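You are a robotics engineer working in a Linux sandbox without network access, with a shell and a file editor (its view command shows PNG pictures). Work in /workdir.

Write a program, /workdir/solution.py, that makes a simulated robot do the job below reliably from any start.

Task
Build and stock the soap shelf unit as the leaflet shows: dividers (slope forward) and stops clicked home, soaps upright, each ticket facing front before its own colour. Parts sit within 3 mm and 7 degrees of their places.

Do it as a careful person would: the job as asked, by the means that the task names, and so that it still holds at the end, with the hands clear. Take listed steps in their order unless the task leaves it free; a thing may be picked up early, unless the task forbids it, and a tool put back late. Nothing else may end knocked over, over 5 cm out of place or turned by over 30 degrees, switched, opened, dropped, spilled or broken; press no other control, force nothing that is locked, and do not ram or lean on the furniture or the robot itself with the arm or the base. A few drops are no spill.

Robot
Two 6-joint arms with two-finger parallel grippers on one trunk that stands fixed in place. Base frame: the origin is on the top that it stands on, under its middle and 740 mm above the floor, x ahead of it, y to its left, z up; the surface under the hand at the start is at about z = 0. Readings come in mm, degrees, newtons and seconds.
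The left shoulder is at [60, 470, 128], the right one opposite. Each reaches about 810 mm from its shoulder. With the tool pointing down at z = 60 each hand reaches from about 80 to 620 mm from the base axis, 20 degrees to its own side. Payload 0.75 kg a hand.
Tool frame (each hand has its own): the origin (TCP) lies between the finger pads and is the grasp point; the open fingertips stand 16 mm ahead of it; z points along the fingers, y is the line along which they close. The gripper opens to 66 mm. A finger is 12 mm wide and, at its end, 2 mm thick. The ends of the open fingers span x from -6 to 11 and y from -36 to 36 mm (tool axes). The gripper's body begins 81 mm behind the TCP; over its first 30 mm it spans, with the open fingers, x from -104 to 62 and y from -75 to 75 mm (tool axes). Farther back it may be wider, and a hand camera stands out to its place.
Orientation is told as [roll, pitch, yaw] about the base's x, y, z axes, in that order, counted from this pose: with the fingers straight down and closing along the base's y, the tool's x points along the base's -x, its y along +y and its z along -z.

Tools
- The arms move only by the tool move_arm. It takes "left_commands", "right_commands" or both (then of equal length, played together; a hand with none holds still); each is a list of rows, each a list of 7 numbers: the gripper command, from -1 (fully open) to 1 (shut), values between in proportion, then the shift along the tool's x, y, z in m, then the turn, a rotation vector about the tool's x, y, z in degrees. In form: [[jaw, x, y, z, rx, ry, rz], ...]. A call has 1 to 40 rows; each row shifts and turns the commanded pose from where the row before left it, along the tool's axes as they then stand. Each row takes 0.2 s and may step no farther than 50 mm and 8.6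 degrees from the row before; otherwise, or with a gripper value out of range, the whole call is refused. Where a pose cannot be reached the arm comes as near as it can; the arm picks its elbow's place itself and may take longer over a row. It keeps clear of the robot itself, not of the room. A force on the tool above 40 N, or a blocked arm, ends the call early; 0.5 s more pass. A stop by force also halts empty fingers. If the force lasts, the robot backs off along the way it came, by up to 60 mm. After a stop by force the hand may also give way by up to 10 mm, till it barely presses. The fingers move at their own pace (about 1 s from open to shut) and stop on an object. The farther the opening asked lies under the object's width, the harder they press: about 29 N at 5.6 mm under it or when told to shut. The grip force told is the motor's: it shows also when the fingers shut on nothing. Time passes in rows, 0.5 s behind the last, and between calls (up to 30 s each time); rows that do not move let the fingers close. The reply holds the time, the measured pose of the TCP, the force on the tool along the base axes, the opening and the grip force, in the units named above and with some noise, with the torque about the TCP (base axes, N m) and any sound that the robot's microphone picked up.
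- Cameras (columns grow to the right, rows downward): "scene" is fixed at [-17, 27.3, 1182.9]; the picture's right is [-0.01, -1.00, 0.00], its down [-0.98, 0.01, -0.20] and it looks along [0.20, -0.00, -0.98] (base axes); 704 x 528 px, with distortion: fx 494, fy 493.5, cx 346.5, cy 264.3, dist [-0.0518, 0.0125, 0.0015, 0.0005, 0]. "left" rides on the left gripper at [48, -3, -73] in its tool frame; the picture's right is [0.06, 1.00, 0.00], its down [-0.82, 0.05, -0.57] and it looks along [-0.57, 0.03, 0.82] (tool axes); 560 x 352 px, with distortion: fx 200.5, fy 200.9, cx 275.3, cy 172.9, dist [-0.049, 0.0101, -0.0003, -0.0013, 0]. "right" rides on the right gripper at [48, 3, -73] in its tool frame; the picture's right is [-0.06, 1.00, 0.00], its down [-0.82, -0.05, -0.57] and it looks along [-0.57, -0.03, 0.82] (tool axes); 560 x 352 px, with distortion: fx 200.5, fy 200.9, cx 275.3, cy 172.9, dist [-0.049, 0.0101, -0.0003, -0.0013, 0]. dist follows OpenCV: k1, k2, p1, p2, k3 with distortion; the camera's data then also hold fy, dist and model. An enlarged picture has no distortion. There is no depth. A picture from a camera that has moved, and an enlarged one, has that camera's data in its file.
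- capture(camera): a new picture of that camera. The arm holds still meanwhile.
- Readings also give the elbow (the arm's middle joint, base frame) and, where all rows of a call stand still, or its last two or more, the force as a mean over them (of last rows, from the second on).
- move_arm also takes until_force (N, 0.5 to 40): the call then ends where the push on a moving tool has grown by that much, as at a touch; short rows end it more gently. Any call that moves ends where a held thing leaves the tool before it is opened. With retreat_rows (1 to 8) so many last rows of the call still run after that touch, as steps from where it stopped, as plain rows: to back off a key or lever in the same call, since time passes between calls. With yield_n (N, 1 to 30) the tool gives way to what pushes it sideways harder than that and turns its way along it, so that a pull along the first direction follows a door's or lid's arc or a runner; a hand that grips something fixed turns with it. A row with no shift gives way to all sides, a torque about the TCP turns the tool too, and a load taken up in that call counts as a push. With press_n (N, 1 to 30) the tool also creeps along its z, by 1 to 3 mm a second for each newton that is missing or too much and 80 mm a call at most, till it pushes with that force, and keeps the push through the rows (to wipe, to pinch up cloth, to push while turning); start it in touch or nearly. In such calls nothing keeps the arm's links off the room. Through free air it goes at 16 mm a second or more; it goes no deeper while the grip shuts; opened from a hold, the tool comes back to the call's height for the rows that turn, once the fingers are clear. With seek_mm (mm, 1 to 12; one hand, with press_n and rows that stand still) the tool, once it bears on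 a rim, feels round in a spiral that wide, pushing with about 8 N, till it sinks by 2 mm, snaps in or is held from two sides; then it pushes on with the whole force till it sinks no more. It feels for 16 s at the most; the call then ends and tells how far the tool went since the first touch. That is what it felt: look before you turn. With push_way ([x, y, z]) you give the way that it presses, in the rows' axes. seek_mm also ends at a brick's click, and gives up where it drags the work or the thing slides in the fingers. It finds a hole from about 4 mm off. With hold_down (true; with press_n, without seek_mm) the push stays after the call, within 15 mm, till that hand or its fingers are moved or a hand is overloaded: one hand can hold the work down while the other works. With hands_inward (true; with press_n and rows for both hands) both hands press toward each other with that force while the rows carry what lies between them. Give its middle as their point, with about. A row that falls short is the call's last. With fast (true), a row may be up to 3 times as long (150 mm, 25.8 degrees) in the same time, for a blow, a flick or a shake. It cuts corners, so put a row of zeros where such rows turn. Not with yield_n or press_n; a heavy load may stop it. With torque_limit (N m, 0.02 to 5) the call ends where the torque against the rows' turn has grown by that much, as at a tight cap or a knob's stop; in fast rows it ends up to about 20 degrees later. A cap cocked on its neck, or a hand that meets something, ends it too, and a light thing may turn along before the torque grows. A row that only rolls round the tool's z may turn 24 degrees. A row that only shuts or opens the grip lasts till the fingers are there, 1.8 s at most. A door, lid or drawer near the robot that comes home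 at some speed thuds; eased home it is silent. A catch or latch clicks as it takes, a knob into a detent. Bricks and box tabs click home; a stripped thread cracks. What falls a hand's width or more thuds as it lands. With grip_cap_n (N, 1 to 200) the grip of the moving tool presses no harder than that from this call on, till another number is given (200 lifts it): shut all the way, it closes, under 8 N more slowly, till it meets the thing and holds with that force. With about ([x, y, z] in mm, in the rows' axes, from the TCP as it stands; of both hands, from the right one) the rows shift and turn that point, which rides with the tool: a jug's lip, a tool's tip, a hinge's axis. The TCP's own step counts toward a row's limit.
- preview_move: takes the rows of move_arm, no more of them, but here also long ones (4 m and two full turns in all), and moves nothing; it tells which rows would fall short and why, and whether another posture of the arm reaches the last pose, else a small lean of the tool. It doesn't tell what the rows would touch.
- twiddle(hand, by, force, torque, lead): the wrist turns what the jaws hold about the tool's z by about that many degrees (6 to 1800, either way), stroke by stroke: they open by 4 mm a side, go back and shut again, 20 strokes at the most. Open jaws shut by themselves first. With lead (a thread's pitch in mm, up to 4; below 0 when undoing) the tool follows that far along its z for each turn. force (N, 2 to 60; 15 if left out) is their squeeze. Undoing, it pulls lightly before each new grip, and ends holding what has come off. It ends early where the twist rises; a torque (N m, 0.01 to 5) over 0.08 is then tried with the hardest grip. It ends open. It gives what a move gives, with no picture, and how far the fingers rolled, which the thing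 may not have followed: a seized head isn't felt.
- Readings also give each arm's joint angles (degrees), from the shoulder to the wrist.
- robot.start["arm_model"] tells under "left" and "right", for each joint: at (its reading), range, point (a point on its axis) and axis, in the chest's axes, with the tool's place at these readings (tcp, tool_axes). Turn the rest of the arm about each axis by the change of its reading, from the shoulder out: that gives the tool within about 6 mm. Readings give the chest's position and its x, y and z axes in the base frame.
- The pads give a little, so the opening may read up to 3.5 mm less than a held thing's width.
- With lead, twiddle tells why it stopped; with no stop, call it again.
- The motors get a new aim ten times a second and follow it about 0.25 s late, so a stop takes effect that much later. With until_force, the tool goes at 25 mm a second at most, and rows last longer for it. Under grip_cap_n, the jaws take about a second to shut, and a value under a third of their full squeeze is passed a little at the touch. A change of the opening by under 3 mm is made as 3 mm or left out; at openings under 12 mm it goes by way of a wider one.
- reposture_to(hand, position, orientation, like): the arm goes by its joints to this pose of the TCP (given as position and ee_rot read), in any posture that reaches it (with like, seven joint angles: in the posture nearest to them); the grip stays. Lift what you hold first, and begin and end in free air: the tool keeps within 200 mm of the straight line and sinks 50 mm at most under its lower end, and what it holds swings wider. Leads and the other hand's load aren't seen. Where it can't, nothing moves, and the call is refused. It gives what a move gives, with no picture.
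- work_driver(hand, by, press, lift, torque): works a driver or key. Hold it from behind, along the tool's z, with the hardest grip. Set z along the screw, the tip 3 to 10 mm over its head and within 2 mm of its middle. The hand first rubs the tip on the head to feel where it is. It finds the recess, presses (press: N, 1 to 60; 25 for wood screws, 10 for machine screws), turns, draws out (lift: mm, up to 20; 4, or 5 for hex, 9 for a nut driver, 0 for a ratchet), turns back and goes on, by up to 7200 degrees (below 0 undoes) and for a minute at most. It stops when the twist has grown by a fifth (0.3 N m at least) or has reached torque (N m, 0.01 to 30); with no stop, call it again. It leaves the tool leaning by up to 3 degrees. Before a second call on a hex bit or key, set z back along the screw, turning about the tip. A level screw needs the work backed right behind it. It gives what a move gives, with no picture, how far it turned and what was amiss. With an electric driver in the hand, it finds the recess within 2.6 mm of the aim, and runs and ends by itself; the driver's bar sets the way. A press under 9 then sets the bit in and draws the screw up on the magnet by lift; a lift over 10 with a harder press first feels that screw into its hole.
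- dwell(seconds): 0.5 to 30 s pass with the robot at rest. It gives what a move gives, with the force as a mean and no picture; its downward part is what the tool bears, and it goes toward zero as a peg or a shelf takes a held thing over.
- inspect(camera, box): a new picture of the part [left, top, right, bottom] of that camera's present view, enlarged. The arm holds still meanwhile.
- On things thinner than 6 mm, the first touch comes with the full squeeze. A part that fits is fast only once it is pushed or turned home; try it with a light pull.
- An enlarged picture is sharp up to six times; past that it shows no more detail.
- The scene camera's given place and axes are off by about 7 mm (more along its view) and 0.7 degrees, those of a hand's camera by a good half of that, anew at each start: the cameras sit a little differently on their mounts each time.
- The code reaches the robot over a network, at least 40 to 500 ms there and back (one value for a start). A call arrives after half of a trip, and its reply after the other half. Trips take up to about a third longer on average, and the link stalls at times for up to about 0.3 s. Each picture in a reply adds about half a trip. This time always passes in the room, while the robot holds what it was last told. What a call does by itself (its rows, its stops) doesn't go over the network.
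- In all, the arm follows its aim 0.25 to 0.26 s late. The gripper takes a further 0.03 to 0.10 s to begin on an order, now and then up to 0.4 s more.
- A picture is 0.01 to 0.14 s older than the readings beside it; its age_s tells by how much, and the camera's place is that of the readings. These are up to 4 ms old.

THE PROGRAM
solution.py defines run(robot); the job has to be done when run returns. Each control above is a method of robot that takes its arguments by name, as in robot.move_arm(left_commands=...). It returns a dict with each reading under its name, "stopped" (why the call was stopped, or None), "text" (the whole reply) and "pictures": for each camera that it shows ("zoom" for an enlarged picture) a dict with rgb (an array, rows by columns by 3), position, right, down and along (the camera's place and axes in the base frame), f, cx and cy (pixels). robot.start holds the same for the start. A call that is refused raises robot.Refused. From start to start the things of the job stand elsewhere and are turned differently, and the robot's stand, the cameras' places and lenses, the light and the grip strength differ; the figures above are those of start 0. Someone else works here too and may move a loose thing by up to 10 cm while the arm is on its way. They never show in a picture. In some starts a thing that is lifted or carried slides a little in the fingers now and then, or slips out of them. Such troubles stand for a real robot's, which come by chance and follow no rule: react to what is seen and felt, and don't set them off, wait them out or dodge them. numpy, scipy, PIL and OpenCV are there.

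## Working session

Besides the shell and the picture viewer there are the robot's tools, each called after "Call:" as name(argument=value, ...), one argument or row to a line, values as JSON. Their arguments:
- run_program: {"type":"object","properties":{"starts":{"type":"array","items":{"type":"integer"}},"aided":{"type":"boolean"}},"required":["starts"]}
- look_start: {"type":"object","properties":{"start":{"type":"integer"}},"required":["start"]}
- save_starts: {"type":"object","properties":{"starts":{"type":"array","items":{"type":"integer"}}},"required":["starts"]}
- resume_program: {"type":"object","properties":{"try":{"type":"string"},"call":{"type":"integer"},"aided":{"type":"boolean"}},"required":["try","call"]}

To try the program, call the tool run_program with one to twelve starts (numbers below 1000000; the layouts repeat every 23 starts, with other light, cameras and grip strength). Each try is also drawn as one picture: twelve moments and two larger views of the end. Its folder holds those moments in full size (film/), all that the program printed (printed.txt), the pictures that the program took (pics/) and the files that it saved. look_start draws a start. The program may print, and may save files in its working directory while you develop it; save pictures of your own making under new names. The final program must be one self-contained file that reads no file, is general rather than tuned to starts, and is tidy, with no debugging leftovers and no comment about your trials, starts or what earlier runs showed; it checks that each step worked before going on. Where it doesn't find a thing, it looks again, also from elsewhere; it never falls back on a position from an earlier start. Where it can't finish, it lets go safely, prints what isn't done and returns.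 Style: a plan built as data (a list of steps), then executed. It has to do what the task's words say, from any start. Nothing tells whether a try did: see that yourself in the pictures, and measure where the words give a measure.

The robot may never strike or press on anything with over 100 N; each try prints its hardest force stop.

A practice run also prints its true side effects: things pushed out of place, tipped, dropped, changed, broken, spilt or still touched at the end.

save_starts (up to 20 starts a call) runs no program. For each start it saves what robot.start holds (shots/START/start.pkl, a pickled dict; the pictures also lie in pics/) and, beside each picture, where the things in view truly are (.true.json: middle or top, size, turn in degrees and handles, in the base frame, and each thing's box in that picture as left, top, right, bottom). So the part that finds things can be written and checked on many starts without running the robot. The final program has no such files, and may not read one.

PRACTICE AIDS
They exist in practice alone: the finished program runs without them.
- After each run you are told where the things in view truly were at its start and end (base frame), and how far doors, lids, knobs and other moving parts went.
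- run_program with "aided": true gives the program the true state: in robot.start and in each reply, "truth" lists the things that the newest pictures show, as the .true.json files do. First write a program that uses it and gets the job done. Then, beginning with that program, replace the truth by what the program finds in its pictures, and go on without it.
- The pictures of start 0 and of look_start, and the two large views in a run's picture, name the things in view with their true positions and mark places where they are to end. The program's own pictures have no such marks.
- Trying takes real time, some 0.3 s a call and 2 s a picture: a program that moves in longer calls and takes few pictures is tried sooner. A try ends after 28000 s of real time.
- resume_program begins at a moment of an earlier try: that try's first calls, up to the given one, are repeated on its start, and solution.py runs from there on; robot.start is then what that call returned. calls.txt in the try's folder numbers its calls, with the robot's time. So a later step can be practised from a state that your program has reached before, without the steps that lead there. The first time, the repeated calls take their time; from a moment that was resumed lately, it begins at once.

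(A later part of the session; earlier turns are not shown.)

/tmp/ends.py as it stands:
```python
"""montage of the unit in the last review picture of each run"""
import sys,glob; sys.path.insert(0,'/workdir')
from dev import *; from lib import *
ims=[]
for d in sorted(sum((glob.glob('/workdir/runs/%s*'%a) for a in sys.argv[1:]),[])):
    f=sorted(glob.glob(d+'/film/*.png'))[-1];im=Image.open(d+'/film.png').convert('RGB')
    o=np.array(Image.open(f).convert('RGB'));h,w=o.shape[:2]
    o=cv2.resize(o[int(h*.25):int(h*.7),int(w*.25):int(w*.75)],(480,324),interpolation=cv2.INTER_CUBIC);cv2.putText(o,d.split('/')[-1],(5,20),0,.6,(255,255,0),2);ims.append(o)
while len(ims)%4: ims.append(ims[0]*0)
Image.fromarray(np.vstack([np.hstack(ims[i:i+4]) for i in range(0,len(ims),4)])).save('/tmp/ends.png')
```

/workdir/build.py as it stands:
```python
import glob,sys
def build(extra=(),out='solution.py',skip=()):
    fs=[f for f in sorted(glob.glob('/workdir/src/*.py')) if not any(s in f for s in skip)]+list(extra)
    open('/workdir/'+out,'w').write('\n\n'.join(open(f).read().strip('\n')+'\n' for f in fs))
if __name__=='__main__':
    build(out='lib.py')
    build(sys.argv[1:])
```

```bash
cd /workdir && cat src/k_job.py && cat exp/trace.py
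```

```text
# ---------------------------------------------------------------- the job

@dataclass(frozen=True, eq=False)
class Step:
    """One part of the leaflet: its stage, its name, its shape and its place in the base."""
    stage: int
    name: str
    shape: Shape
    place: Place


AROUND_SLOT = ((0, 0), (0, 0), (0, 2), (0, -2), (1.8, 0), (-1.8, 0), (3.5, 0), (-3.5, 0))
AROUND_LANE = ((0, 0), (-1.5, 0), (-1.5, 2), (-1.5, -2), (-3.5, 0), (1.5, 0))
INTO_FRONT_ROW = ((6, 68), (5, 59), (5, 40), (4, 15), (-0.5, 1.2))
INTO_BACK_ROW = ((14, 70), (-1.7, 60), (-1.7, 42), (0, 28), (0, 1.2))
INTO_RACK = ((0, 68), (0, 17), (0, 2))
WITHIN_LANE = ((0, 7), (0, 7), (0, 1.2))
FRONT_SOAP_X, BACK_SOAP_X = -12.0, 16.7


def slot(x, y, yaw, start):
    return Place("base", flat(x, y, yaw, SLOT_FLOOR), ((0, start), (0, 18), (0, 2.5)), AROUND_SLOT)


def shelf(x, y, way):
    return Place("base", flat(x, y, 0, DECK), way, AROUND_LANE, EITHER_FACE)


# The slots fill from the right, so that a free one is left in which a part can change hands.
# The middle soaps come last, so that only they have to be gripped between neighbours.
FROM_RIGHT = list(zip(COLOURS, LANES))[::-1]
MIDDLE_LAST = sorted(FROM_RIGHT, key=lambda lane: lane[1] == 0)
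PLAN = [
    *(Step(1, f"divider {number} from the right", DIVIDER, slot(DIVIDER_X, y, 90, 36))
      for number, y in enumerate(DIVIDER_YS[::-1], 1)),
    *(Step(2, f"{colour} lane's front stop", FRONT_STOP, slot(FRONT_STOP_X, y, 0, 60)) for colour, y in FROM_RIGHT),
    *(Step(3, f"{colour} lane's back stop", BACK_STOP, slot(BACK_STOP_X, y, 0, 70)) for colour, y in FROM_RIGHT),
    *(Step(4, f"{colour} ticket", TICKETS[colour], slot(TICKET_X, y, 0, 36)) for colour, y in FROM_RIGHT),
    *(Step(5, f"front {colour} soap", SOAPS[colour], shelf(FRONT_SOAP_X, y, INTO_FRONT_ROW))
      for colour, y in MIDDLE_LAST),
    *(Step(6, f"back {colour} soap", SOAPS[colour], shelf(BACK_SOAP_X, y, INTO_BACK_ROW))
      for colour, y in MIDDLE_LAST),
]

# The soaps leave the fingers no room at the tickets, so what is built is reviewed before it is stocked.
BUILDING = [step for step in PLAN if step.shape.kind != "soap"]
STOCKING = [step for step in PLAN if step.shape.kind == "soap"]

RACK_SLOTS = [(part.shape.kind, Place("rack", part.pose, INTO_RACK, AROUND_SLOT)) for part in racked_parts()]
SLOTS = [(step.shape.kind, step.place) for step in PLAN] + RACK_SLOTS


class Job:
    """Works through the plan. After any trouble it takes stock of the bench before it tries again."""

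    ATTEMPTS = 10
    AIMED, ACCEPTED, ALLOWED = 1.9, 2.7, 3.0

    def __init__(self, robot):
        self.room = Room(robot)
        self.planner = Planner(self.room)
        self.handler = Handler(self.room, self.planner)
        self.trouble = self.carry = None

    def attempt(self, action, *arguments):
        """Whether an action went through without trouble. A degenerate fit counts as trouble, too."""
        try:
            if self.trouble:
                self.recover()
            self.trouble = None
            action(*arguments)
        except (Trouble, ValueError, cv2.error) as error:
            self.trouble = Trouble(error)
        return not self.trouble

    def persist(self, action):
        if not any(self.attempt(action) for _ in range(3)):
            raise self.trouble

    def find_fixtures(self):
        for name in FIXTURES:
            if not any(self.room.find_fixture(camera, name) for camera in self.handler.cameras()):
                raise Trouble(f"the {name} was not found")
        self.handler.park()
        self.room.find_surroundings()

    def prepare(self):
        self.find_fixtures()
        for side in ("right", "left"):
            self.handler.calibrate(self.room.arms[side])
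        self.handler.park()
        self.room.find_soaps("scene")

    def free_hands(self):
        """Make sure of what the hands hold, and open those that hold nothing."""
        for arm in self.room.arms.values():
            if arm.load:
                arm.set_jaw(0)
                with contextlib.suppress(Trouble):
                    self.handler.check_grip(arm)
            if arm.load is None and arm.opening == 0:
                arm.set_jaw(arm.width + 12)

    def recover(self):
        """Draw back, look at the whole bench anew, and look for the part if one was lost."""
        self.free_hands()
        self.find_fixtures()
        self.room.find_soaps("scene")
        if self.carry and self.is_missing(self.carry[0].part):
            self.handler.seek(*self.carry)
        self.carry = None

    def is_missing(self, part):
        """Whether a part was lost and has not turned up again."""
        known, needed = (sum(each.shape is part.shape for each in things) for things in (self.room.parts, PLAN))
        return part not in self.room.parts and known < needed

    def done(self, step, tolerance):
        part = self.room.occupant(step.place.holder, step.place.pose)
        return part is not None and part.home and distance(part.pose, step.place.pose) < tolerance

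    def parts_for(self, step):
        """The parts that could go to a step's place. One that is in the base already comes first."""
        if step.shape.kind != "soap":
            self.room.find_soaps("scene")
        else:
            for camera in self.handler.cameras():
                self.room.find_soaps(camera)
                if self.room.spares(step.shape) or self.room.occupant(step.place.holder, step.place.pose):
                    break
        spares, standing = self.room.spares(step.shape), self.room.occupant(step.place.holder, step.place.pose)
        if not (spares or standing):
            raise Trouble(f"no {step.shape.kind} was found")
        return [standing] if standing else [part for part in spares if part.holder == "base"] or spares

    def place_for(self, step):
        """A step's place. A soap that stands there already, a little off, need not leave its lane to be set right."""
        part = self.room.occupant(step.place.holder, step.place.pose)
        if part is None or part.shape.kind != "soap":
            return step.place
        same_face = flat(0, 0, 180 * round(yaw_of(part.pose) / 180))
        return replace(step.place, way=WITHIN_LANE, offsets=((0, 0),), rests=(same_face,))

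    def choose_hop(self, step):
        """The next carry for a step: of the part that a hand still holds, or else of the handiest one."""
        slots = [place for kind, place in SLOTS if kind == step.shape.kind and place is not step.place
                 and not self.room.occupant(place.holder, place.pose)]
        for arm in self.room.arms.values():
            if arm.load and arm.load.shape is step.shape and (hop := self.planner.onward_hop(arm, step.place, slots)):
                return hop
            if arm.load:
                self.handler.lay_down(arm)
        return self.planner.next_hop(self.parts_for(step), self.place_for(step), slots)

    def advance(self, step):
        """Make one carry toward a step."""
        hop = self.choose_hop(step)
        self.carry = hop, [(hop.place.holder, hop.goal), (hop.part.holder, hop.part.pose)]
        try:
            if hop.grip.drags:
                self.handler.drag(hop)
            else:
                if hop.part.holder != hop.side:
                    self.handler.take(hop)
                Placing(self.handler, hop, hop.place.pose is step.place.pose).carry_out()
        except Trouble:
            self.planner.mishaps.update([(hop.part, hop.side), (hop.side, hop.grip), (hop.part, spot_of(hop.place))])
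            raise
        self.carry = None

    def carry_out(self, step, tolerance):
        """Work at a step until its part is home, asking a little less with each carry."""
        for number in range(self.ATTEMPTS):
            if self.done(step, min(tolerance + 0.2 * max(number - 1, 0), self.ACCEPTED)):
                return
            self.attempt(self.advance, step)
        if not self.done(step, self.ALLOWED):
            raise Trouble(f"{step.name}: {self.trouble or 'it does not stay in its place'}")

    def work_through(self, plan, tolerance):
        """Go stage by stage. A step that fails is taken up again after the rest of its stage."""
        for _, stage in itertools.groupby(plan, key=lambda step: step.stage):
            steps = list(stage)
            for step in steps:
                with contextlib.suppress(Trouble):
                    self.carry_out(step, tolerance)
            for step in steps:
                self.carry_out(step, self.ACCEPTED)

    def lane_views(self, kind, x, z):
        """Look at each lane in turn with an open hand, which stands at x and z from the base's middle.
        Gives each of its parts of a kind, with its seat, the hand, the base's frame as seen, and the picture."""
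        middle = self.room.frame_of("base")[:3, 3]
        arm = self.room.arms["left" if middle[1] > 30 else "right"]
        arm.opening = WIDEST
        for _, y in FROM_RIGHT:
            self.handler.travel(arm, tool_at(middle + (x, y, z)))
            base, picture = self.room.look(arm.side, "base")
            for seat in (step.place.pose for step in PLAN if step.shape.kind == kind):
                if seat[1, 3] == y and (part := self.room.occupant("base", seat)):
                    yield part, seat, arm.side, base, picture

    def review_tickets(self):
        """See from the front how each ticket stands, since no click tells of it."""
        for part, seat, side, base, picture in self.lane_views("ticket", -140, 130):
            fit = self.room.fit_slotted(side, picture, part, base @ seat)
            part.home = fit.share > 0.4
            part.pose = inverse(base) @ fit.pose if part.home else seat

    def review_soaps(self):
        """Measure the soaps from straight above, where their sides do not show."""
        for part, _, side, base, picture in self.lane_views("soap", 30, 145):
            fit = self.room.fit_resting(side, picture, part, base @ part.pose, 1.5, rise=0.3)
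            if fit.share > 0.45:
                part.pose = slid_on_level(part.pose, inverse(base) @ fit.pose, part.shape.middle)

    def put_right(self, plan, review):
        """Review the work and set right what is off, asking a little less each time, until a review finds nothing."""
        for tolerance in np.linspace(self.AIMED + 0.3, self.ACCEPTED, 3):
            self.persist(review)
            if all(self.done(step, tolerance) for step in plan):
                return
            self.work_through(plan, tolerance)
        self.persist(review)

    def finish(self):
        """Put down what is still held, and take the hands clear."""
        self.free_hands()
        self.handler.park()
        for arm in self.room.arms.values():
            if arm.load:
                self.handler.lay_down(arm)
        self.handler.park()


def run(robot):
    job = Job(robot)
    try:
        job.persist(job.prepare)
        for steps, review in ((BUILDING, job.review_tickets), (STOCKING, job.review_soaps)):
            job.work_through(steps, job.AIMED)
            job.put_right(steps, review)
    except Trouble as trouble:
        print(f"Stopped early: {trouble}.")
    for _ in range(3):
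        with contextlib.suppress(Trouble):
            job.finish()
            break
    undone = [step.name for step in PLAN if not job.done(step, job.ALLOWED)]
    print(f"Not done: {', '.join(undone)}." if undone else "The unit is built and stocked.")
import pickle as _pk, time as _tm, traceback as _tb
_LOG=open('log.txt','w');_STATE={'n':0,'t':0.0,'job':None,'log':[],'truth':None}
def say(*a):
    _LOG.write('%4d %5.0f '%(_STATE['n'],_STATE['t'])+' '.join(np.array2string(np.round(np.asarray(x,float),1)+0.0,precision=1,suppress_small=True,max_line_width=200) if isinstance(x,np.ndarray) else f'{x:.2f}' if isinstance(x,float) else str(x) for x in a)+'\n');_LOG.flush()
def _shape(s): return next((n for n,v in dict(DIVIDER=DIVIDER,FRONT_STOP=FRONT_STOP,BACK_STOP=BACK_STOP,**{'T'+k:v for k,v in TICKETS.items()},**{'S'+k:v for k,v in SOAPS.items()}).items() if v is s))
def _snap():
    j=_STATE['job']
    if j is None: return None
    R=j.room
    return dict(values=R.survey.values.copy(),doubt=R.survey.doubt.astype(np.float32),fixtures=set(R.survey.fixtures),parts=[(_shape(p.shape),p.holder,p.pose.copy(),p.home) for p in R.parts],arms={s:dict(q=a.q.copy(),aim=a.aim.copy(),width=a.width,opening=a.opening,leads=a.leads.copy(),parked=a.parked,grip=a.grip and dict(a.grip.__dict__)) for s,a in R.arms.items()})
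class Recorder:
    def __init__(s,r): s._r=r;s.start=r.start;s.Refused=r.Refused;s._add('start',{},r.start)
    def _add(s,name,k,r):
        c=dict(r)
        if isinstance(c.get('pictures'),dict): c['pictures']={n:{a:b for a,b in p.items() if a!='rgb'} for n,p in c['pictures'].items()}
        _STATE['t']=c.get('time',_STATE['t']);_STATE['truth']=c.get('truth') or _STATE['truth']
        if name!='move_arm' and r.get('heard'): say('  !! in',name,r['heard'])
        if name=='move_arm':
            if r['stopped'] or r.get('heard') or 'out of reach' in r['text']: say('  !!',r['stopped'],r.get('heard'),[l for l in r['text'].split('\n') if 'reach' in l or 'short' in l])
            c.pop('text');k={a:(np.array(b,np.float32) if 'commands' in a else b) for a,b in k.items()}
        _STATE['log'].append((name,k,c,_snap() if name!='move_arm' else None))
    def __getattr__(s,name):
        f=getattr(s._r,name)
        def g(**k):
            r=f(**k);_STATE['n']+=1;s._add(name,k,r);return r
        return g
def _wrap(cls,name,after=None,before=None):
    if not hasattr(cls,name): return
    f=getattr(cls,name)
    def g(*a,**k):
        c=before(*a,**k) if before else None
        try: r=f(*a,**k)
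        except Trouble as e:
            if not getattr(e,'said',0): say('TROUBLE',name,e);e.said=1
            raise
        if after: after(r,c,*a,**k)
        return r
    setattr(cls,name,g)
def _gname(g,shape):
    return '%d/%.0f/%.0f'%(g.width,g.depth,math.degrees(math.asin(-g.tool[2,0])))+' yaw %.0f'%yaw_of(g.tool@frame((0,0,0),DOWN))
def _true(part,R,pose=None):
    T=_STATE['truth']
    if not T: return ''
    c=apply(R.pose_of(part) if pose is None else R.frame_of(part.holder)@pose,(0,0,part.shape.height/2));m=min((t for t in T if part.shape.kind in t['name']),key=lambda t:np.linalg.norm(t['centre']-c),default=None)
    return '' if m is None or np.linalg.norm(m['centre']-c)>40 else 'true-believed %s yaw %s tilt %s'%(np.round(m['centre']-c,1),m['yaw'],m['tilt'])
_wrap(Job,'__init__',lambda r,c,j,*a:_STATE.update(job=j))
_wrap(Job,'carry_out',lambda r,c,j,s,t:c and say('STEP END',s.name),lambda j,s,t:not j.done(s,t) and (say('STEP',s.name) or 1))
_wrap(Planner,'next_hop',lambda h,c,p,*a,**k:say('HOP',h.side,h.part.holder,h.part.pose[:2,3],'->',h.place.holder,h.place.pose[:2,3],_gname(h.grip,h.part.shape),float(h.cost)))
_wrap(Room,'fit_fixture',lambda f,c,R,cam,p,n,*a:say('  fit',cam,n,untwist(inverse(R.survey.predict(cam,p,n)[0])@f.pose),f.seen,float(f.share)))
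_wrap(Room,'fit_part',lambda f,c,R,cam,p,part,d,pose=None,**k:say('  part' if part.holder not in SIDES else '   side',part.shape.kind,untwist(inverse(R.pose_of(part) if pose is None else pose)@f.pose),f.seen,float(f.share),float(f.proof),_true(part,R)))
_wrap(Room,'find_fingers',lambda f,c,R,s:say('  fingers',s,f,R.survey.mount(s)[:3,3]))
_wrap(Room,'find_soaps',lambda f,c,R,*a,**k:say('soaps',[(_shape(p.shape)[1],*p.pose[:2,3].round().astype(int).tolist(),round(yaw_of(p.pose)) if p.upright else 'lies %s'%p.pose[2:,:3].round().tolist()) for p in R.parts if p.holder=='table']))
_wrap(Arm,'settle',lambda r,c,a,t,*x,**k:say('  settle',_STATE['n']-c[1],c[0],'->',a.miss(t)),lambda a,t,*x,**k:(a.miss(t),_STATE['n']))
_wrap(Arm,'go',lambda r,c,a,*t,**k:say('  go',a.miss(t[-1])))
_wrap(Handler,'travel',lambda r,c,h,a,t:say('  travel',a.miss(t)))
_wrap(Arm,'push',lambda r,c,a,n:say('  push',n,untwist(inverse(c)@a.tool),np.array(a.reply[a.side+'_ft_force'])),lambda a,n:a.tool)
_wrap(Arm,'set_jaw',lambda r,c,a,o,**k:say('  jaw',o,a.width,a.reply[a.side+'_gripper_force'],untwist(inverse(c)@a.tool)),lambda a,o,**k:a.tool)
_wrap(Handler,'take',lambda r,c,h,hop:say('  held',untwist(hop.grip.tool@hop.part.pose)))
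_wrap(Room,'find_held',lambda h,c,R,side,p:say('  hold %.1f'%R.arms[side].width,untwist(inverse(R.arms[side].load.pose)@h),'%.1fs'%(_tm.process_time()-c),_true(R.arms[side].load,R,h)),lambda *a:_tm.process_time())
_wrap(Room,'find_across',lambda h,c,R,side,part,n:(say('  ACROSS',part.shape.kind,untwist(inverse(part.pose)@h),_true(part,R,h)),_STATE['log'][-1][3].update(across=1,parked={s:a.parked for s,a in R.arms.items()})))
_wrap(Planner,'side_view',lambda q,c,*a:q is None and say('NO SIDE VIEW'))
_wrap(Room,'lose',None,lambda R,p:say('LOSE',_shape(p.shape),p.holder,R.pose_of(p)[:3,3]))
_wrap(Placing,'regrip',lambda r,c,p:say('  regripped',untwist(inverse(c)@p.part.pose)),lambda p:say('  REGRIP') or p.part.pose)
_wrap(Placing,'look',lambda r,c,p:p.part.shape.kind!='soap' and p.height()<14 and say('  height',float(c),'->',float(p.height())),lambda p:p.height())
_wrap(Placing,'seat_plate',lambda r,c,p:say('  seat',r,p.offset,float(p.height())))
_wrap(Placing,'lower_soap',lambda r,c,p:say('  seat',r,p.offset,float(p.height())))
_wrap(Placing,'carry_out',lambda r,c,p:say('  put',untwist(inverse(p.place.pose)@p.part.pose)))
for _n,_s in (('review_tickets',BUILDING[-3:]),('review_soaps',STOCKING)): _wrap(Job,_n,lambda r,c,j,_s=_s:say('REVIEW',[(s.name[0]+s.shape.material[0],*(p.pose-s.place.pose)[:3,3].round(1).tolist(),int(p.home)) for s in _s if (p:=j.room.occupant('base',s.place.pose))]))
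_wrap(Handler,'seek',lambda r,c,h,hop,x:say('SEEK',hop.part in h.room.parts,hop.part.holder));_wrap(Handler,'lay_down',None,lambda h,a:say('LAY DOWN'))
_wrap(Room,'shows',lambda r,c,R,cam,p,part,f:r or say('NOT SHOWN',float(f.share),float(R.agreement(cam,p,part,f.pose)) if part.shape.kind=='soap' else ''))
_wrap(Job,'prepare');_wrap(Job,'advance');_wrap(Job,'recover',None,lambda j:say('RECOVER'))
_wrap(Planner,'onward_hop',lambda h,c,p,*a,**k:h and say('ONWARD',h.side,'->',h.place.holder,h.place.pose[:2,3]))
_run=run
def run(robot):
    t0=_tm.time()
    try: _run(Recorder(robot))
    except Exception: say(_tb.format_exc());print(_tb.format_exc()[-400:])
    finally:
        say('END real %.0f cpu %.0f'%(_tm.time()-t0,_tm.process_time()));_STATE['log'].append(('end',{},{},_snap()));_pk.dump(_STATE['log'],open('log.pkl','wb'))
```

```bash
cd /workdir && python3 build.py exp/trace.py && cp -r src /tmp/src_run50; ls runs | tail -5
```

```text
045_start128
046_start128
047_start128
048_start143
049_start135
```

Call:
run_program(
  starts=[136,137,138,139,140,141,142,144,145,146,147,148],
)

```text
start 136: the program ran to its end; ended at 1011 s after 631 calls; force stops 0; side effects: none; picture: runs/050_start136/film.png
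truly, at the start (base frame, mm): green price ticket middle [158.0, 198.0, 23.0], turned -91.0 degrees; green soap carton middle [84.0, -126.0, 42.0], turned -36.0 degrees; green soap carton middle [444.0, -26.0, 42.0], turned 79.0 degrees; pink price ticket middle [157.0, 134.0, 23.0], turned -91.0 degrees; pink soap carton middle [267.0, -267.0, 42.0], turned -54.0 degrees; pink soap carton middle [465.0, -353.0, 42.0], turned 69.0 degrees; orange price ticket middle [160.0, 262.0, 23.0], turned -91.0 degrees; orange soap carton middle [306.0, -422.0, 42.0], turned -89.0 degrees; orange soap carton middle [143.0, -199.0, 42.0], turned 111.0 degrees; divider middle [288.0, 195.0, 35.0], turned 179.0 degrees; divider middle [324.0, 195.0, 35.0], turned 179.0 degrees; divider middle [360.0, 194.0, 35.0], turned 179.0 degrees; divider middle [396.0, 193.0, 35.0], turned 179.0 degrees; front stop middle [200.0, 261.0, 23.0], turned -91.0 degrees; back stop middle [247.0, 260.0, 36.0], turned -91.0 degrees; front stop middle [198.0, 197.0, 23.0], turned -91.0 degrees
truly, at the end (base frame, mm): green price ticket middle [226.0, 14.0, 26.0], turned -90.0 degrees; green soap carton middle [271.0, 13.0, 60.0], turned -90.0 degrees; green soap carton middle [300.0, 12.0, 60.0], turned 90.0 degrees; pink price ticket middle [226.0, -50.0, 26.0], turned -90.0 degrees; pink soap carton middle [300.0, -51.0, 60.0], turned -90.0 degrees; pink soap carton middle [271.0, -49.0, 60.0], turned 90.0 degrees; orange price ticket middle [226.0, -114.0, 26.0], turned -90.0 degrees; orange soap carton middle [271.0, -114.0, 60.0], turned -90.0 degrees; orange soap carton middle [300.0, -115.0, 60.0], turned 90.0 degrees; divider middle [292.0, -146.0, 38.0], turned -90.0 degrees;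 divider middle [292.0, -82.0, 38.0], turned -90.0 degrees; divider middle [292.0, -18.0, 38.0], turned -90.0 degrees; divider middle [292.0, 46.0, 38.0], turned -90.0 degrees; front stop middle [255.0, 14.0, 26.0], turned -90.0 degrees; back stop middle [323.0, 14.0, 39.0], turned -90.0 degrees; front stop middle [255.0, -50.0, 26.0], turned -90.0 degrees
The unit is built and stocked.

start 137: the program ran to its end; ended at 1005 s after 656 calls; force stops 0; side effects: none; picture: runs/050_start137/film.png
truly, at the start (base frame, mm): green price ticket middle [181.0, 200.0, 23.0], turned -96.0 degrees; green soap carton middle [80.0, -176.0, 42.0], turned -81.0 degrees; green soap carton middle [227.0, -211.0, 42.0], turned -10.0 degrees; pink price ticket middle [175.0, 136.0, 23.0], turned -96.0 degrees; pink soap carton middle [112.0, -266.0, 42.0], turned 169.0 degrees; pink soap carton middle [455.0, 7.0, 42.0], turned -11.0 degrees; orange price ticket middle [187.0, 263.0, 23.0], turned -96.0 degrees; orange soap carton middle [127.0, -76.0, 42.0], turned 114.0 degrees; orange soap carton middle [408.0, -395.0, 42.0], turned 167.0 degrees; divider middle [310.0, 187.0, 35.0], turned 174.0 degrees; divider middle [346.0, 183.0, 35.0], turned 174.0 degrees; divider middle [382.0, 180.0, 35.0], turned 174.0 degrees; divider middle [418.0, 176.0, 35.0], turned 174.0 degrees; front stop middle [227.0, 259.0, 23.0], turned -96.0 degrees; back stop middle [274.0, 255.0, 36.0], turned -96.0 degrees; front stop middle [221.0, 196.0, 23.0], turned -96.0 degrees
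truly, at the end (base frame, mm): green price ticket middle [226.0, 14.0, 26.0], turned -90.0 degrees; green soap carton middle [299.0, 15.0, 60.0], turned -91.0 degrees; green soap carton middle [271.0, 15.0, 60.0], turned -90.0 degrees; pink price ticket middle [226.0, -50.0, 26.0], turned -90.0 degrees; pink soap carton middle [271.0, -51.0, 60.0], turned -90.0 degrees; pink soap carton middle [300.0, -49.0, 60.0], turned -90.0 degrees; orange price ticket middle [226.0, -114.0, 26.0], turned -90.0 degrees; orange soap carton middle [299.0, -114.0, 60.0], turned -90.0 degrees; orange soap carton middle [271.0, -114.0, 60.0], turned 90.0 degrees; divider middle [292.0, -146.0, 38.0], turned -90.0 degrees; divider middle [292.0, -82.0, 38.0], turned -90.0 degrees; divider middle [292.0, -18.0, 38.0], turned -90.0 degrees; divider middle [292.0, 46.0, 38.0], turned -90.0 degrees; front stop middle [255.0, 14.0, 26.0], turned -90.0 degrees; back stop middle [323.0, 14.0, 39.0], turned -89.0 degrees; front stop middle [255.0, -50.0, 26.0], turned -90.0 degrees
The unit is built and stocked.

start 138: the program ran to its end; ended at 984 s after 686 calls; force stops 0; side effects: none; picture: runs/050_start138/film.png
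truly, at the start (base frame, mm): green price ticket middle [132.0, 97.0, 23.0], turned -87.0 degrees; green soap carton middle [265.0, -370.0, 42.0], turned 88.0 degrees; green soap carton middle [381.0, -375.0, 42.0], turned 115.0 degrees; pink price ticket middle [136.0, 33.0, 23.0], turned -87.0 degrees; pink soap carton middle [180.0, -407.0, 42.0], turned -68.0 degrees; pink soap carton middle [413.0, -188.0, 42.0], turned -95.0 degrees; orange price ticket middle [129.0, 161.0, 23.0], turned -87.0 degrees; orange soap carton middle [292.0, -462.0, 42.0], turned 179.0 degrees; orange soap carton middle [404.0, -503.0, 42.0], turned 58.0 degrees; divider middle [262.0, 104.0, 35.0], turned -177.0 degrees; divider middle [298.0, 106.0, 35.0], turned -177.0 degrees; divider middle [334.0, 108.0, 35.0], turned -177.0 degrees; divider middle [370.0, 110.0, 35.0], turned -177.0 degrees; front stop middle [169.0, 163.0, 23.0], turned -87.0 degrees; back stop middle [216.0, 166.0, 36.0], turned -87.0 degrees; front stop middle [172.0, 99.0, 23.0], turned -87.0 degrees
truly, at the end (base frame, mm): green price ticket middle [226.0, -86.0, 26.0], turned -90.0 degrees; green soap carton middle [299.0, -86.0, 60.0], turned 91.0 degrees; green soap carton middle [271.0, -87.0, 60.0], turned 90.0 degrees; pink price ticket middle [226.0, -150.0, 26.0], turned -90.0 degrees; pink soap carton middle [299.0, -151.0, 60.0], turned -90.0 degrees; pink soap carton middle [271.0, -151.0, 60.0], turned -90.0 degrees; orange price ticket middle [225.0, -214.0, 26.0], turned -90.0 degrees; orange soap carton middle [300.0, -215.0, 60.0], turned -90.0 degrees; orange soap carton middle [271.0, -214.0, 60.0], turned 90.0 degrees; divider middle [292.0, -246.0, 38.0], turned -90.0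 degrees; divider middle [292.0, -182.0, 38.0], turned -90.0 degrees; divider middle [292.0, -118.0, 38.0], turned -90.0 degrees; divider middle [292.0, -54.0, 38.0], turned -90.0 degrees; front stop middle [255.0, -86.0, 26.0], turned -90.0 degrees; back stop middle [323.0, -86.0, 39.0], turned -90.0 degrees; front stop middle [255.0, -150.0, 26.0], turned -90.0 degrees
The unit is built and stocked.

start 139: the program ran to its end; ended at 877 s after 599 calls; force stops 0; side effects: none; picture: runs/050_start139/film.png
truly, at the start (base frame, mm): green price ticket middle [145.0, 276.0, 23.0], turned -99.0 degrees; green soap carton middle [372.0, -155.0, 42.0], turned -152.0 degrees; green soap carton middle [272.0, -241.0, 42.0], turned 15.0 degrees; pink price ticket middle [135.0, 213.0, 23.0], turned -99.0 degrees; pink soap carton middle [350.0, -274.0, 42.0], turned -23.0 degrees; pink soap carton middle [271.0, -327.0, 42.0], turned 103.0 degrees; orange price ticket middle [155.0, 340.0, 23.0], turned -99.0 degrees; orange soap carton middle [155.0, 89.0, 42.0], turned -106.0 degrees; orange soap carton middle [87.0, 9.0, 42.0], turned 77.0 degrees; divider middle [273.0, 257.0, 35.0], turned 171.0 degrees; divider middle [309.0, 251.0, 35.0], turned 171.0 degrees; divider middle [344.0, 246.0, 35.0], turned 171.0 degrees; divider middle [380.0, 240.0, 35.0], turned 171.0 degrees; front stop middle [194.0, 334.0, 23.0], turned -99.0 degrees; back stop middle [241.0, 326.0, 36.0], turned -99.0 degrees; front stop middle [184.0, 270.0, 23.0], turned -99.0 degrees
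truly, at the end (base frame, mm): green price ticket middle [227.0, 64.0, 26.0], turned -90.0 degrees; green soap carton middle [271.0, 65.0, 60.0], turned -89.0 degrees; green soap carton middle [299.0, 65.0, 60.0], turned 91.0 degrees; pink price ticket middle [226.0, 0.0, 26.0], turned -90.0 degrees; pink soap carton middle [271.0, 1.0, 60.0], turned 90.0 degrees; pink soap carton middle [299.0, 0.0, 60.0], turned 90.0 degrees; orange price ticket middle [226.0, -64.0, 26.0], turned -90.0 degrees; orange soap carton middle [271.0, -62.0, 60.0], turned -90.0 degrees; orange soap carton middle [300.0, -65.0, 60.0], turned 91.0 degrees; divider middle [292.0, -96.0, 38.0], turned -90.0 degrees; divider middle [292.0, -32.0, 38.0], turned -90.0 degrees; divider middle [292.0, 32.0, 38.0], turned -90.0 degrees; divider middle [292.0, 96.0, 38.0], turned -90.0 degrees; front stop middle [255.0, 64.0, 26.0], turned -90.0 degrees; front stop middle [255.0, 0.0, 26.0], turned -90.0 degrees; front stop middle [255.0, -64.0, 26.0], turned -90.0 degrees
The unit is built and stocked.

start 140: the program ran to its end; ended at 1162 s after 652 calls; force stops 0; side effects: none; picture: runs/050_start140/film.png
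truly, at the start (base frame, mm): green price ticket middle [199.0, 173.0, 23.0], turned -88.0 degrees; green soap carton middle [180.0, -264.0, 42.0], turned 80.0 degrees; green soap carton middle [374.0, -346.0, 42.0], turned -109.0 degrees; pink price ticket middle [200.0, 109.0, 23.0], turned -88.0 degrees; pink soap carton middle [84.0, -113.0, 42.0], turned 2.0 degrees; pink soap carton middle [306.0, -287.0, 42.0], turned 103.0 degrees; orange price ticket middle [197.0, 237.0, 23.0], turned -88.0 degrees; orange soap carton middle [431.0, -69.0, 42.0], turned 51.0 degrees; orange soap carton middle [332.0, -442.0, 42.0], turned 11.0 degrees; divider middle [329.0, 177.0, 35.0], turned -178.0 degrees; divider middle [365.0, 178.0, 35.0], turned -178.0 degrees; divider middle [401.0, 179.0, 35.0], turned -178.0 degrees; divider middle [437.0, 180.0, 35.0], turned -178.0 degrees; front stop middle [237.0, 238.0, 23.0], turned -88.0 degrees; back stop middle [285.0, 240.0, 36.0], turned -88.0 degrees; front stop middle [239.0, 174.0, 23.0], turned -88.0 degrees
truly, at the end (base frame, mm): green price ticket middle [226.0, -36.0, 26.0], turned -90.0 degrees; green soap carton middle [300.0, -36.0, 60.0], turned 90.0 degrees; green soap carton middle [271.0, -37.0, 60.0], turned -90.0 degrees; pink price ticket middle [226.0, -100.0, 26.0], turned -90.0 degrees; pink soap carton middle [300.0, -101.0, 60.0], turned -90.0 degrees; pink soap carton middle [272.0, -99.0, 60.0], turned 90.0 degrees; orange price ticket middle [226.0, -164.0, 26.0], turned -90.0 degrees; orange soap carton middle [300.0, -165.0, 60.0], turned 90.0 degrees; orange soap carton middle [271.0, -165.0, 60.0], turned 90.0 degrees; divider middle [292.0, -196.0, 38.0], turned -90.0 degrees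; divider middle [292.0, -132.0, 38.0], turned -90.0 degrees; divider middle [292.0, -68.0, 38.0], turned -90.0 degrees; divider middle [292.0, -4.0, 38.0], turned -90.0 degrees; front stop middle [255.0, -36.0, 26.0], turned -90.0 degrees; back stop middle [323.0, -36.0, 39.0], turned -90.0 degrees; front stop middle [255.0, -100.0, 26.0], turned -90.0 degrees
The unit is built and stocked.

start 141: the program ran to its end; ended at 995 s after 596 calls; force stops 0; side effects: none; picture: runs/050_start141/film.png
truly, at the start (base frame, mm): green price ticket middle [184.0, 89.0, 23.0], turned -82.0 degrees; green soap carton middle [114.0, -60.0, 42.0], turned 59.0 degrees; green soap carton middle [330.0, -350.0, 42.0], turned 93.0 degrees; pink price ticket middle [194.0, 25.0, 23.0], turned -82.0 degrees; pink soap carton middle [265.0, -414.0, 42.0], turned -32.0 degrees; pink soap carton middle [159.0, -342.0, 42.0], turned -148.0 degrees; orange price ticket middle [175.0, 152.0, 23.0], turned -82.0 degrees; orange soap carton middle [143.0, -185.0, 42.0], turned -3.0 degrees; orange soap carton middle [446.0, -287.0, 42.0], turned 53.0 degrees; divider middle [313.0, 107.0, 35.0], turned -172.0 degrees; divider middle [349.0, 113.0, 35.0], turned -172.0 degrees; divider middle [384.0, 118.0, 35.0], turned -172.0 degrees; divider middle [420.0, 123.0, 35.0], turned -172.0 degrees; front stop middle [215.0, 158.0, 23.0], turned -82.0 degrees; back stop middle [262.0, 165.0, 36.0], turned -82.0 degrees; front stop middle [224.0, 94.0, 23.0], turned -82.0 degrees
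truly, at the end (base frame, mm): green price ticket middle [226.0, -86.0, 26.0], turned -90.0 degrees; green soap carton middle [299.0, -85.0, 60.0], turned 90.0 degrees; green soap carton middle [271.0, -85.0, 60.0], turned 90.0 degrees; pink price ticket middle [226.0, -151.0, 26.0], turned -90.0 degrees; pink soap carton middle [270.0, -150.0, 60.0], turned 90.0 degrees; pink soap carton middle [299.0, -150.0, 60.0], turned -90.0 degrees; orange price ticket middle [227.0, -214.0, 26.0], turned -90.0 degrees; orange soap carton middle [270.0, -215.0, 60.0], turned -90.0 degrees; orange soap carton middle [299.0, -215.0, 60.0], turned 90.0 degrees; divider middle [292.0, -246.0, 38.0], turned -90.0 degrees; divider middle [292.0, -182.0, 38.0], turned -90.0 degrees; divider middle [292.0, -118.0, 38.0], turned -90.0 degrees; divider middle [292.0, -54.0, 38.0], turned -90.0 degrees; front stop middle [255.0, -86.0, 26.0], turned -90.0 degrees; front stop middle [255.0, -150.0, 26.0], turned -90.0 degrees; back stop middle [323.0, -150.0, 39.0], turned -90.0 degrees
The unit is built and stocked.

start 142: the program ran to its end; ended at 1183 s after 770 calls; force stops 0; side effects: none; picture: runs/050_start142/film.png
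truly, at the start (base frame, mm): green price ticket middle [204.0, 184.0, 23.0], turned -84.0 degrees; green soap carton middle [148.0, -48.0, 42.0], turned -72.0 degrees; green soap carton middle [242.0, -231.0, 42.0], turned -126.0 degrees; pink price ticket middle [211.0, 120.0, 23.0], turned -84.0 degrees; pink soap carton middle [51.0, -216.0, 42.0], turned -129.0 degrees; pink soap carton middle [402.0, -229.0, 42.0], turned 28.0 degrees; orange price ticket middle [197.0, 248.0, 23.0], turned -84.0 degrees; orange soap carton middle [191.0, -372.0, 42.0], turned 143.0 degrees; orange soap carton middle [426.0, -133.0, 42.0], turned 161.0 degrees; divider middle [333.0, 198.0, 35.0], turned -174.0 degrees; divider middle [369.0, 201.0, 35.0], turned -174.0 degrees; divider middle [405.0, 205.0, 35.0], turned -174.0 degrees; divider middle [441.0, 209.0, 35.0], turned -174.0 degrees; front stop middle [237.0, 252.0, 23.0], turned -84.0 degrees; back stop middle [284.0, 257.0, 36.0], turned -84.0 degrees; front stop middle [244.0, 188.0, 23.0], turned -84.0 degrees
truly, at the end (base frame, mm): green price ticket middle [219.0, 20.0, 26.0], turned -89.0 degrees; green soap carton middle [263.0, 21.0, 60.0], turned 91.0 degrees; green soap carton middle [293.0, 22.0, 60.0], turned 90.0 degrees; pink price ticket middle [219.0, -43.0, 26.0], turned -89.0 degrees; pink soap carton middle [292.0, -41.0, 60.0], turned 91.0 degrees; pink soap carton middle [264.0, -44.0, 60.0], turned 91.0 degrees; orange price ticket middle [220.0, -108.0, 26.0], turned -89.0 degrees; orange soap carton middle [292.0, -107.0, 60.0], turned 90.0 degrees; orange soap carton middle [265.0, -107.0, 60.0], turned 90.0 degrees; divider middle [286.0, -139.0, 38.0], turned -89.0 degrees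; divider middle [286.0, -75.0, 38.0], turned -89.0 degrees; divider middle [285.0, -11.0, 38.0], turned -89.0 degrees; divider middle [284.0, 53.0, 38.0], turned -89.0 degrees; front stop middle [248.0, 21.0, 26.0], turned -89.0 degrees; front stop middle [248.0, -43.0, 26.0], turned -89.0 degrees; back stop middle [316.0, -43.0, 39.0], turned -89.0 degrees
The unit is built and stocked.

start 144: the program ran to its end; ended at 1215 s after 678 calls; force stops 0; side effects: none; picture: runs/050_start144/film.png
truly, at the start (base frame, mm): green price ticket middle [190.0, 225.0, 23.0], turned -95.0 degrees; green soap carton middle [344.0, -217.0, 42.0], turned 114.0 degrees; green soap carton middle [279.0, -429.0, 42.0], turned 129.0 degrees; pink price ticket middle [185.0, 161.0, 23.0], turned -95.0 degrees; pink soap carton middle [150.0, -205.0, 42.0], turned -8.0 degrees; pink soap carton middle [470.0, -257.0, 42.0], turned 176.0 degrees; orange price ticket middle [196.0, 289.0, 23.0], turned -95.0 degrees; orange soap carton middle [91.0, -25.0, 42.0], turned 44.0 degrees; orange soap carton middle [98.0, -324.0, 42.0], turned -138.0 degrees; divider middle [320.0, 214.0, 35.0], turned 175.0 degrees; divider middle [356.0, 211.0, 35.0], turned 175.0 degrees; divider middle [392.0, 208.0, 35.0], turned 175.0 degrees; divider middle [428.0, 205.0, 35.0], turned 175.0 degrees; front stop middle [236.0, 285.0, 23.0], turned -95.0 degrees; back stop middle [283.0, 281.0, 36.0], turned -95.0 degrees; front stop middle [230.0, 222.0, 23.0], turned -95.0 degrees
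truly, at the end (base frame, mm): green price ticket middle [226.0, 14.0, 26.0], turned -90.0 degrees; green soap carton middle [271.0, 12.0, 60.0], turned 90.0 degrees; green soap carton middle [300.0, 16.0, 60.0], turned 90.0 degrees; pink price ticket middle [226.0, -50.0, 26.0], turned -90.0 degrees; pink soap carton middle [300.0, -51.0, 60.0], turned -90.0 degrees; pink soap carton middle [271.0, -51.0, 60.0], turned -90.0 degrees; orange price ticket middle [226.0, -114.0, 26.0], turned -90.0 degrees; orange soap carton middle [300.0, -114.0, 60.0], turned 90.0 degrees; orange soap carton middle [271.0, -114.0, 60.0], turned -90.0 degrees; divider middle [292.0, -146.0, 38.0], turned -90.0 degrees; divider middle [292.0, -82.0, 38.0], turned -90.0 degrees; divider middle [292.0, -18.0, 38.0], turned -90.0 degrees; divider middle [292.0, 46.0, 38.0], turned -90.0 degrees; front stop middle [255.0, 14.0, 26.0], turned -90.0 degrees; back stop middle [323.0, 14.0, 39.0], turned -90.0 degrees; front stop middle [255.0, -50.0, 26.0], turned -90.0 degrees
The unit is built and stocked.

start 145: the program ran to its end; ended at 934 s after 649 calls; force stops 0; side effects: none; picture: runs/050_start145/film.png
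truly, at the start (base frame, mm): green price ticket middle [230.0, 183.0, 23.0], turned -80.0 degrees; green soap carton middle [346.0, -312.0, 42.0], turned 122.0 degrees; green soap carton middle [279.0, -220.0, 42.0], turned -44.0 degrees; pink price ticket middle [241.0, 120.0, 23.0], turned -80.0 degrees; pink soap carton middle [449.0, 48.0, 42.0], turned -164.0 degrees; pink soap carton middle [332.0, -436.0, 42.0], turned 56.0 degrees; orange price ticket middle [219.0, 246.0, 23.0], turned -80.0 degrees; orange soap carton middle [432.0, -64.0, 42.0], turned 122.0 degrees; orange soap carton middle [427.0, -279.0, 42.0], turned -124.0 degrees; divider middle [358.0, 206.0, 35.0], turned -170.0 degrees; divider middle [393.0, 212.0, 35.0], turned -170.0 degrees; divider middle [429.0, 219.0, 35.0], turned -170.0 degrees; divider middle [464.0, 225.0, 35.0], turned -170.0 degrees; front stop middle [258.0, 253.0, 23.0], turned -80.0 degrees; back stop middle [305.0, 262.0, 36.0], turned -80.0 degrees; front stop middle [269.0, 190.0, 23.0], turned -80.0 degrees
truly, at the end (base frame, mm): green price ticket middle [226.0, 15.0, 26.0], turned -90.0 degrees; green soap carton middle [299.0, 15.0, 60.0], turned 90.0 degrees; green soap carton middle [270.0, 16.0, 60.0], turned -90.0 degrees; pink price ticket middle [227.0, -49.0, 26.0], turned -90.0 degrees; pink soap carton middle [300.0, -50.0, 60.0], turned -90.0 degrees; pink soap carton middle [270.0, -49.0, 60.0], turned 90.0 degrees; orange price ticket middle [226.0, -114.0, 26.0], turned -90.0 degrees; orange soap carton middle [271.0, -114.0, 60.0], turned 90.0 degrees; orange soap carton middle [299.0, -113.0, 60.0], turned -90.0 degrees; divider middle [292.0, -146.0, 38.0], turned -90.0 degrees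; divider middle [292.0, -82.0, 38.0], turned -90.0 degrees; divider middle [292.0, -18.0, 38.0], turned -90.0 degrees; divider middle [292.0, 46.0, 38.0], turned -90.0 degrees; front stop middle [255.0, 14.0, 26.0], turned -90.0 degrees; front stop middle [255.0, -50.0, 26.0], turned -90.0 degrees; front stop middle [255.0, -114.0, 26.0], turned -90.0 degrees
The unit is built and stocked.

start 146: the program ran to its end; ended at 1072 s after 723 calls; force stops 0; side effects: none; picture: runs/050_start146/film.png
truly, at the start (base frame, mm): green price ticket middle [158.0, 225.0, 23.0], turned -89.0 degrees; green soap carton middle [410.0, -113.0, 42.0], turned -118.0 degrees; green soap carton middle [270.0, -277.0, 42.0], turned -51.0 degrees; pink price ticket middle [159.0, 161.0, 23.0], turned -89.0 degrees; pink soap carton middle [407.0, 59.0, 42.0], turned -94.0 degrees; pink soap carton middle [390.0, -212.0, 42.0], turned 155.0 degrees; orange price ticket middle [156.0, 289.0, 23.0], turned -89.0 degrees; orange soap carton middle [114.0, 36.0, 42.0], turned -45.0 degrees; orange soap carton middle [492.0, -262.0, 42.0], turned -159.0 degrees; divider middle [288.0, 228.0, 35.0], turned -179.0 degrees; divider middle [324.0, 229.0, 35.0], turned -179.0 degrees; divider middle [360.0, 230.0, 35.0], turned -179.0 degrees; divider middle [396.0, 230.0, 35.0], turned -179.0 degrees; front stop middle [196.0, 290.0, 23.0], turned -89.0 degrees; back stop middle [244.0, 291.0, 36.0], turned -89.0 degrees; front stop middle [198.0, 226.0, 23.0], turned -89.0 degrees
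truly, at the end (base frame, mm): green price ticket middle [226.0, 13.0, 26.0], turned -90.0 degrees; green soap carton middle [300.0, 15.0, 60.0], turned -90.0 degrees; green soap carton middle [270.0, 15.0, 60.0], turned -90.0 degrees; pink price ticket middle [226.0, -50.0, 26.0], turned -90.0 degrees; pink soap carton middle [300.0, -50.0, 60.0], turned -90.0 degrees; pink soap carton middle [272.0, -51.0, 60.0], turned -90.0 degrees; orange price ticket middle [225.0, -115.0, 26.0], turned -90.0 degrees; orange soap carton middle [300.0, -115.0, 60.0], turned -90.0 degrees; orange soap carton middle [270.0, -114.0, 60.0], turned 90.0 degrees; divider middle [292.0, -146.0, 38.0], turned -90.0 degrees; divider middle [292.0, -18.0, 38.0], turned -90.0 degrees; divider middle [292.0, -82.0, 38.0], turned -90.0 degrees; divider middle [292.0, 46.0, 38.0], turned -90.0 degrees; front stop middle [255.0, 14.0, 26.0], turned -90.0 degrees; front stop middle [255.0, -50.0, 26.0], turned -90.0 degrees; front stop middle [255.0, -114.0, 26.0], turned -90.0 degrees
The unit is built and stocked.

start 147: the program ran to its end; ended at 1257 s after 672 calls; force stops 0; side effects: none; picture: runs/050_start147/film.png
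truly, at the start (base frame, mm): green price ticket middle [235.0, 199.0, 23.0], turned -88.0 degrees; green soap carton middle [320.0, -326.0, 42.0], turned 99.0 degrees; green soap carton middle [253.0, -248.0, 42.0], turned -65.0 degrees; pink price ticket middle [237.0, 135.0, 23.0], turned -88.0 degrees; pink soap carton middle [100.0, -230.0, 42.0], turned 156.0 degrees; pink soap carton middle [487.0, -313.0, 42.0], turned -103.0 degrees; orange price ticket middle [233.0, 263.0, 23.0], turned -88.0 degrees; orange soap carton middle [386.0, -138.0, 42.0], turned -87.0 degrees; orange soap carton middle [444.0, -61.0, 42.0], turned -4.0 degrees; divider middle [365.0, 203.0, 35.0], turned -178.0 degrees; divider middle [401.0, 205.0, 35.0], turned -178.0 degrees; divider middle [437.0, 206.0, 35.0], turned -178.0 degrees; divider middle [473.0, 207.0, 35.0], turned -178.0 degrees; front stop middle [273.0, 264.0, 23.0], turned -88.0 degrees; back stop middle [320.0, 266.0, 36.0], turned -88.0 degrees; front stop middle [275.0, 200.0, 23.0], turned -88.0 degrees
truly, at the end (base frame, mm): green price ticket middle [226.0, 14.0, 26.0], turned -90.0 degrees; green soap carton middle [270.0, 15.0, 60.0], turned 90.0 degrees; green soap carton middle [299.0, 15.0, 60.0], turned -90.0 degrees; pink price ticket middle [226.0, -51.0, 26.0], turned -90.0 degrees; pink soap carton middle [300.0, -50.0, 60.0], turned 90.0 degrees; pink soap carton middle [270.0, -50.0, 60.0], turned -90.0 degrees; orange price ticket middle [227.0, -114.0, 26.0], turned -90.0 degrees; orange soap carton middle [270.0, -113.0, 60.0], turned -90.0 degrees; orange soap carton middle [299.0, -114.0, 60.0], turned -89.0 degrees; divider middle [292.0, -146.0, 38.0], turned -90.0 degrees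; divider middle [292.0, -82.0, 38.0], turned -90.0 degrees; divider middle [292.0, -18.0, 38.0], turned -90.0 degrees; divider middle [292.0, 46.0, 38.0], turned -90.0 degrees; front stop middle [255.0, 14.0, 26.0], turned -90.0 degrees; back stop middle [323.0, 14.0, 39.0], turned -90.0 degrees; front stop middle [255.0, -50.0, 26.0], turned -90.0 degrees
The unit is built and stocked.

start 148: the program ran to its end; ended at 1092 s after 683 calls; force stops 0; side effects: none; picture: runs/050_start148/film.png
truly, at the start (base frame, mm): green price ticket middle [169.0, 204.0, 23.0], turned -85.0 degrees; green soap carton middle [208.0, -451.0, 42.0], turned 80.0 degrees; green soap carton middle [228.0, -317.0, 42.0], turned 170.0 degrees; pink price ticket middle [174.0, 140.0, 23.0], turned -85.0 degrees; pink soap carton middle [125.0, -25.0, 42.0], turned 41.0 degrees; pink soap carton middle [113.0, -203.0, 42.0], turned 32.0 degrees; orange price ticket middle [164.0, 267.0, 23.0], turned -85.0 degrees; orange soap carton middle [64.0, -298.0, 42.0], turned -124.0 degrees; orange soap carton middle [437.0, -216.0, 42.0], turned -111.0 degrees; divider middle [299.0, 214.0, 35.0], turned -175.0 degrees; divider middle [335.0, 217.0, 35.0], turned -175.0 degrees; divider middle [370.0, 220.0, 35.0], turned -175.0 degrees; divider middle [406.0, 223.0, 35.0], turned -175.0 degrees; front stop middle [204.0, 271.0, 23.0], turned -85.0 degrees; back stop middle [251.0, 274.0, 36.0], turned -85.0 degrees; front stop middle [209.0, 207.0, 23.0], turned -85.0 degrees
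truly, at the end (base frame, mm): green price ticket middle [226.0, 14.0, 26.0], turned -90.0 degrees; green soap carton middle [300.0, 15.0, 60.0], turned 90.0 degrees; green soap carton middle [271.0, 14.0, 60.0], turned 90.0 degrees; pink price ticket middle [226.0, -50.0, 26.0], turned -90.0 degrees; pink soap carton middle [300.0, -51.0, 60.0], turned -90.0 degrees; pink soap carton middle [271.0, -49.0, 60.0], turned 90.0 degrees; orange price ticket middle [226.0, -114.0, 26.0], turned -90.0 degrees; orange soap carton middle [300.0, -115.0, 60.0], turned 90.0 degrees; orange soap carton middle [271.0, -115.0, 60.0], turned -90.0 degrees; divider middle [292.0, -146.0, 38.0], turned -90.0 degrees; divider middle [292.0, -82.0, 38.0], turned -90.0 degrees; divider middle [292.0, -18.0, 38.0], turned -90.0 degrees; divider middle [292.0, 46.0, 38.0], turned -90.0 degrees; front stop middle [255.0, 14.0, 26.0], turned -90.0 degrees; back stop middle [323.0, 14.0, 39.0], turned -90.0 degrees; front stop middle [255.0, -50.0, 26.0], turned -90.0 degrees
The unit is built and stocked.
```

```bash
cd /workdir; for d in runs/050_*; do echo $d $(grep -c TROUBLE $d/log.txt) $(tail -1 $d/log.txt); grep -E "TROUBLE|LOSE|SEEK|LAY|REGRIP|!! in" $d/log.txt | head -12; done; python3 /tmp/ends.py 050
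```

```text
runs/050_start136 0 631 1011 END real 1099 cpu 98
runs/050_start137 0 656 1004 END real 1099 cpu 94
runs/050_start138 0 686 984 END real 1188 cpu 121
runs/050_start139 0 599 877 END real 1034 cpu 95
runs/050_start140 0 652 1162 END real 1216 cpu 95
runs/050_start141 0 596 994 END real 1094 cpu 93
runs/050_start142 1 770 1183 END real 1337 cpu 104
 268   413 TROUBLE find_across the base is not where it was
runs/050_start144 1 678 1214 END real 1291 cpu 100
 550   988 TROUBLE travel the right arm was stopped: stopped in row 6 (right hand): the held thing left the tool; the commanded pose is now the measured one
 551   989 LOSE Spink right [ 470.4 -251.6   87.7]
runs/050_start145 0 649 934 END real 1091 cpu 101
runs/050_start146 0 723 1072 END real 1306 cpu 136
runs/050_start147 0 672 1256 END real 1322 cpu 98
runs/050_start148 0 683 1092 END real 1228 cpu 110
```

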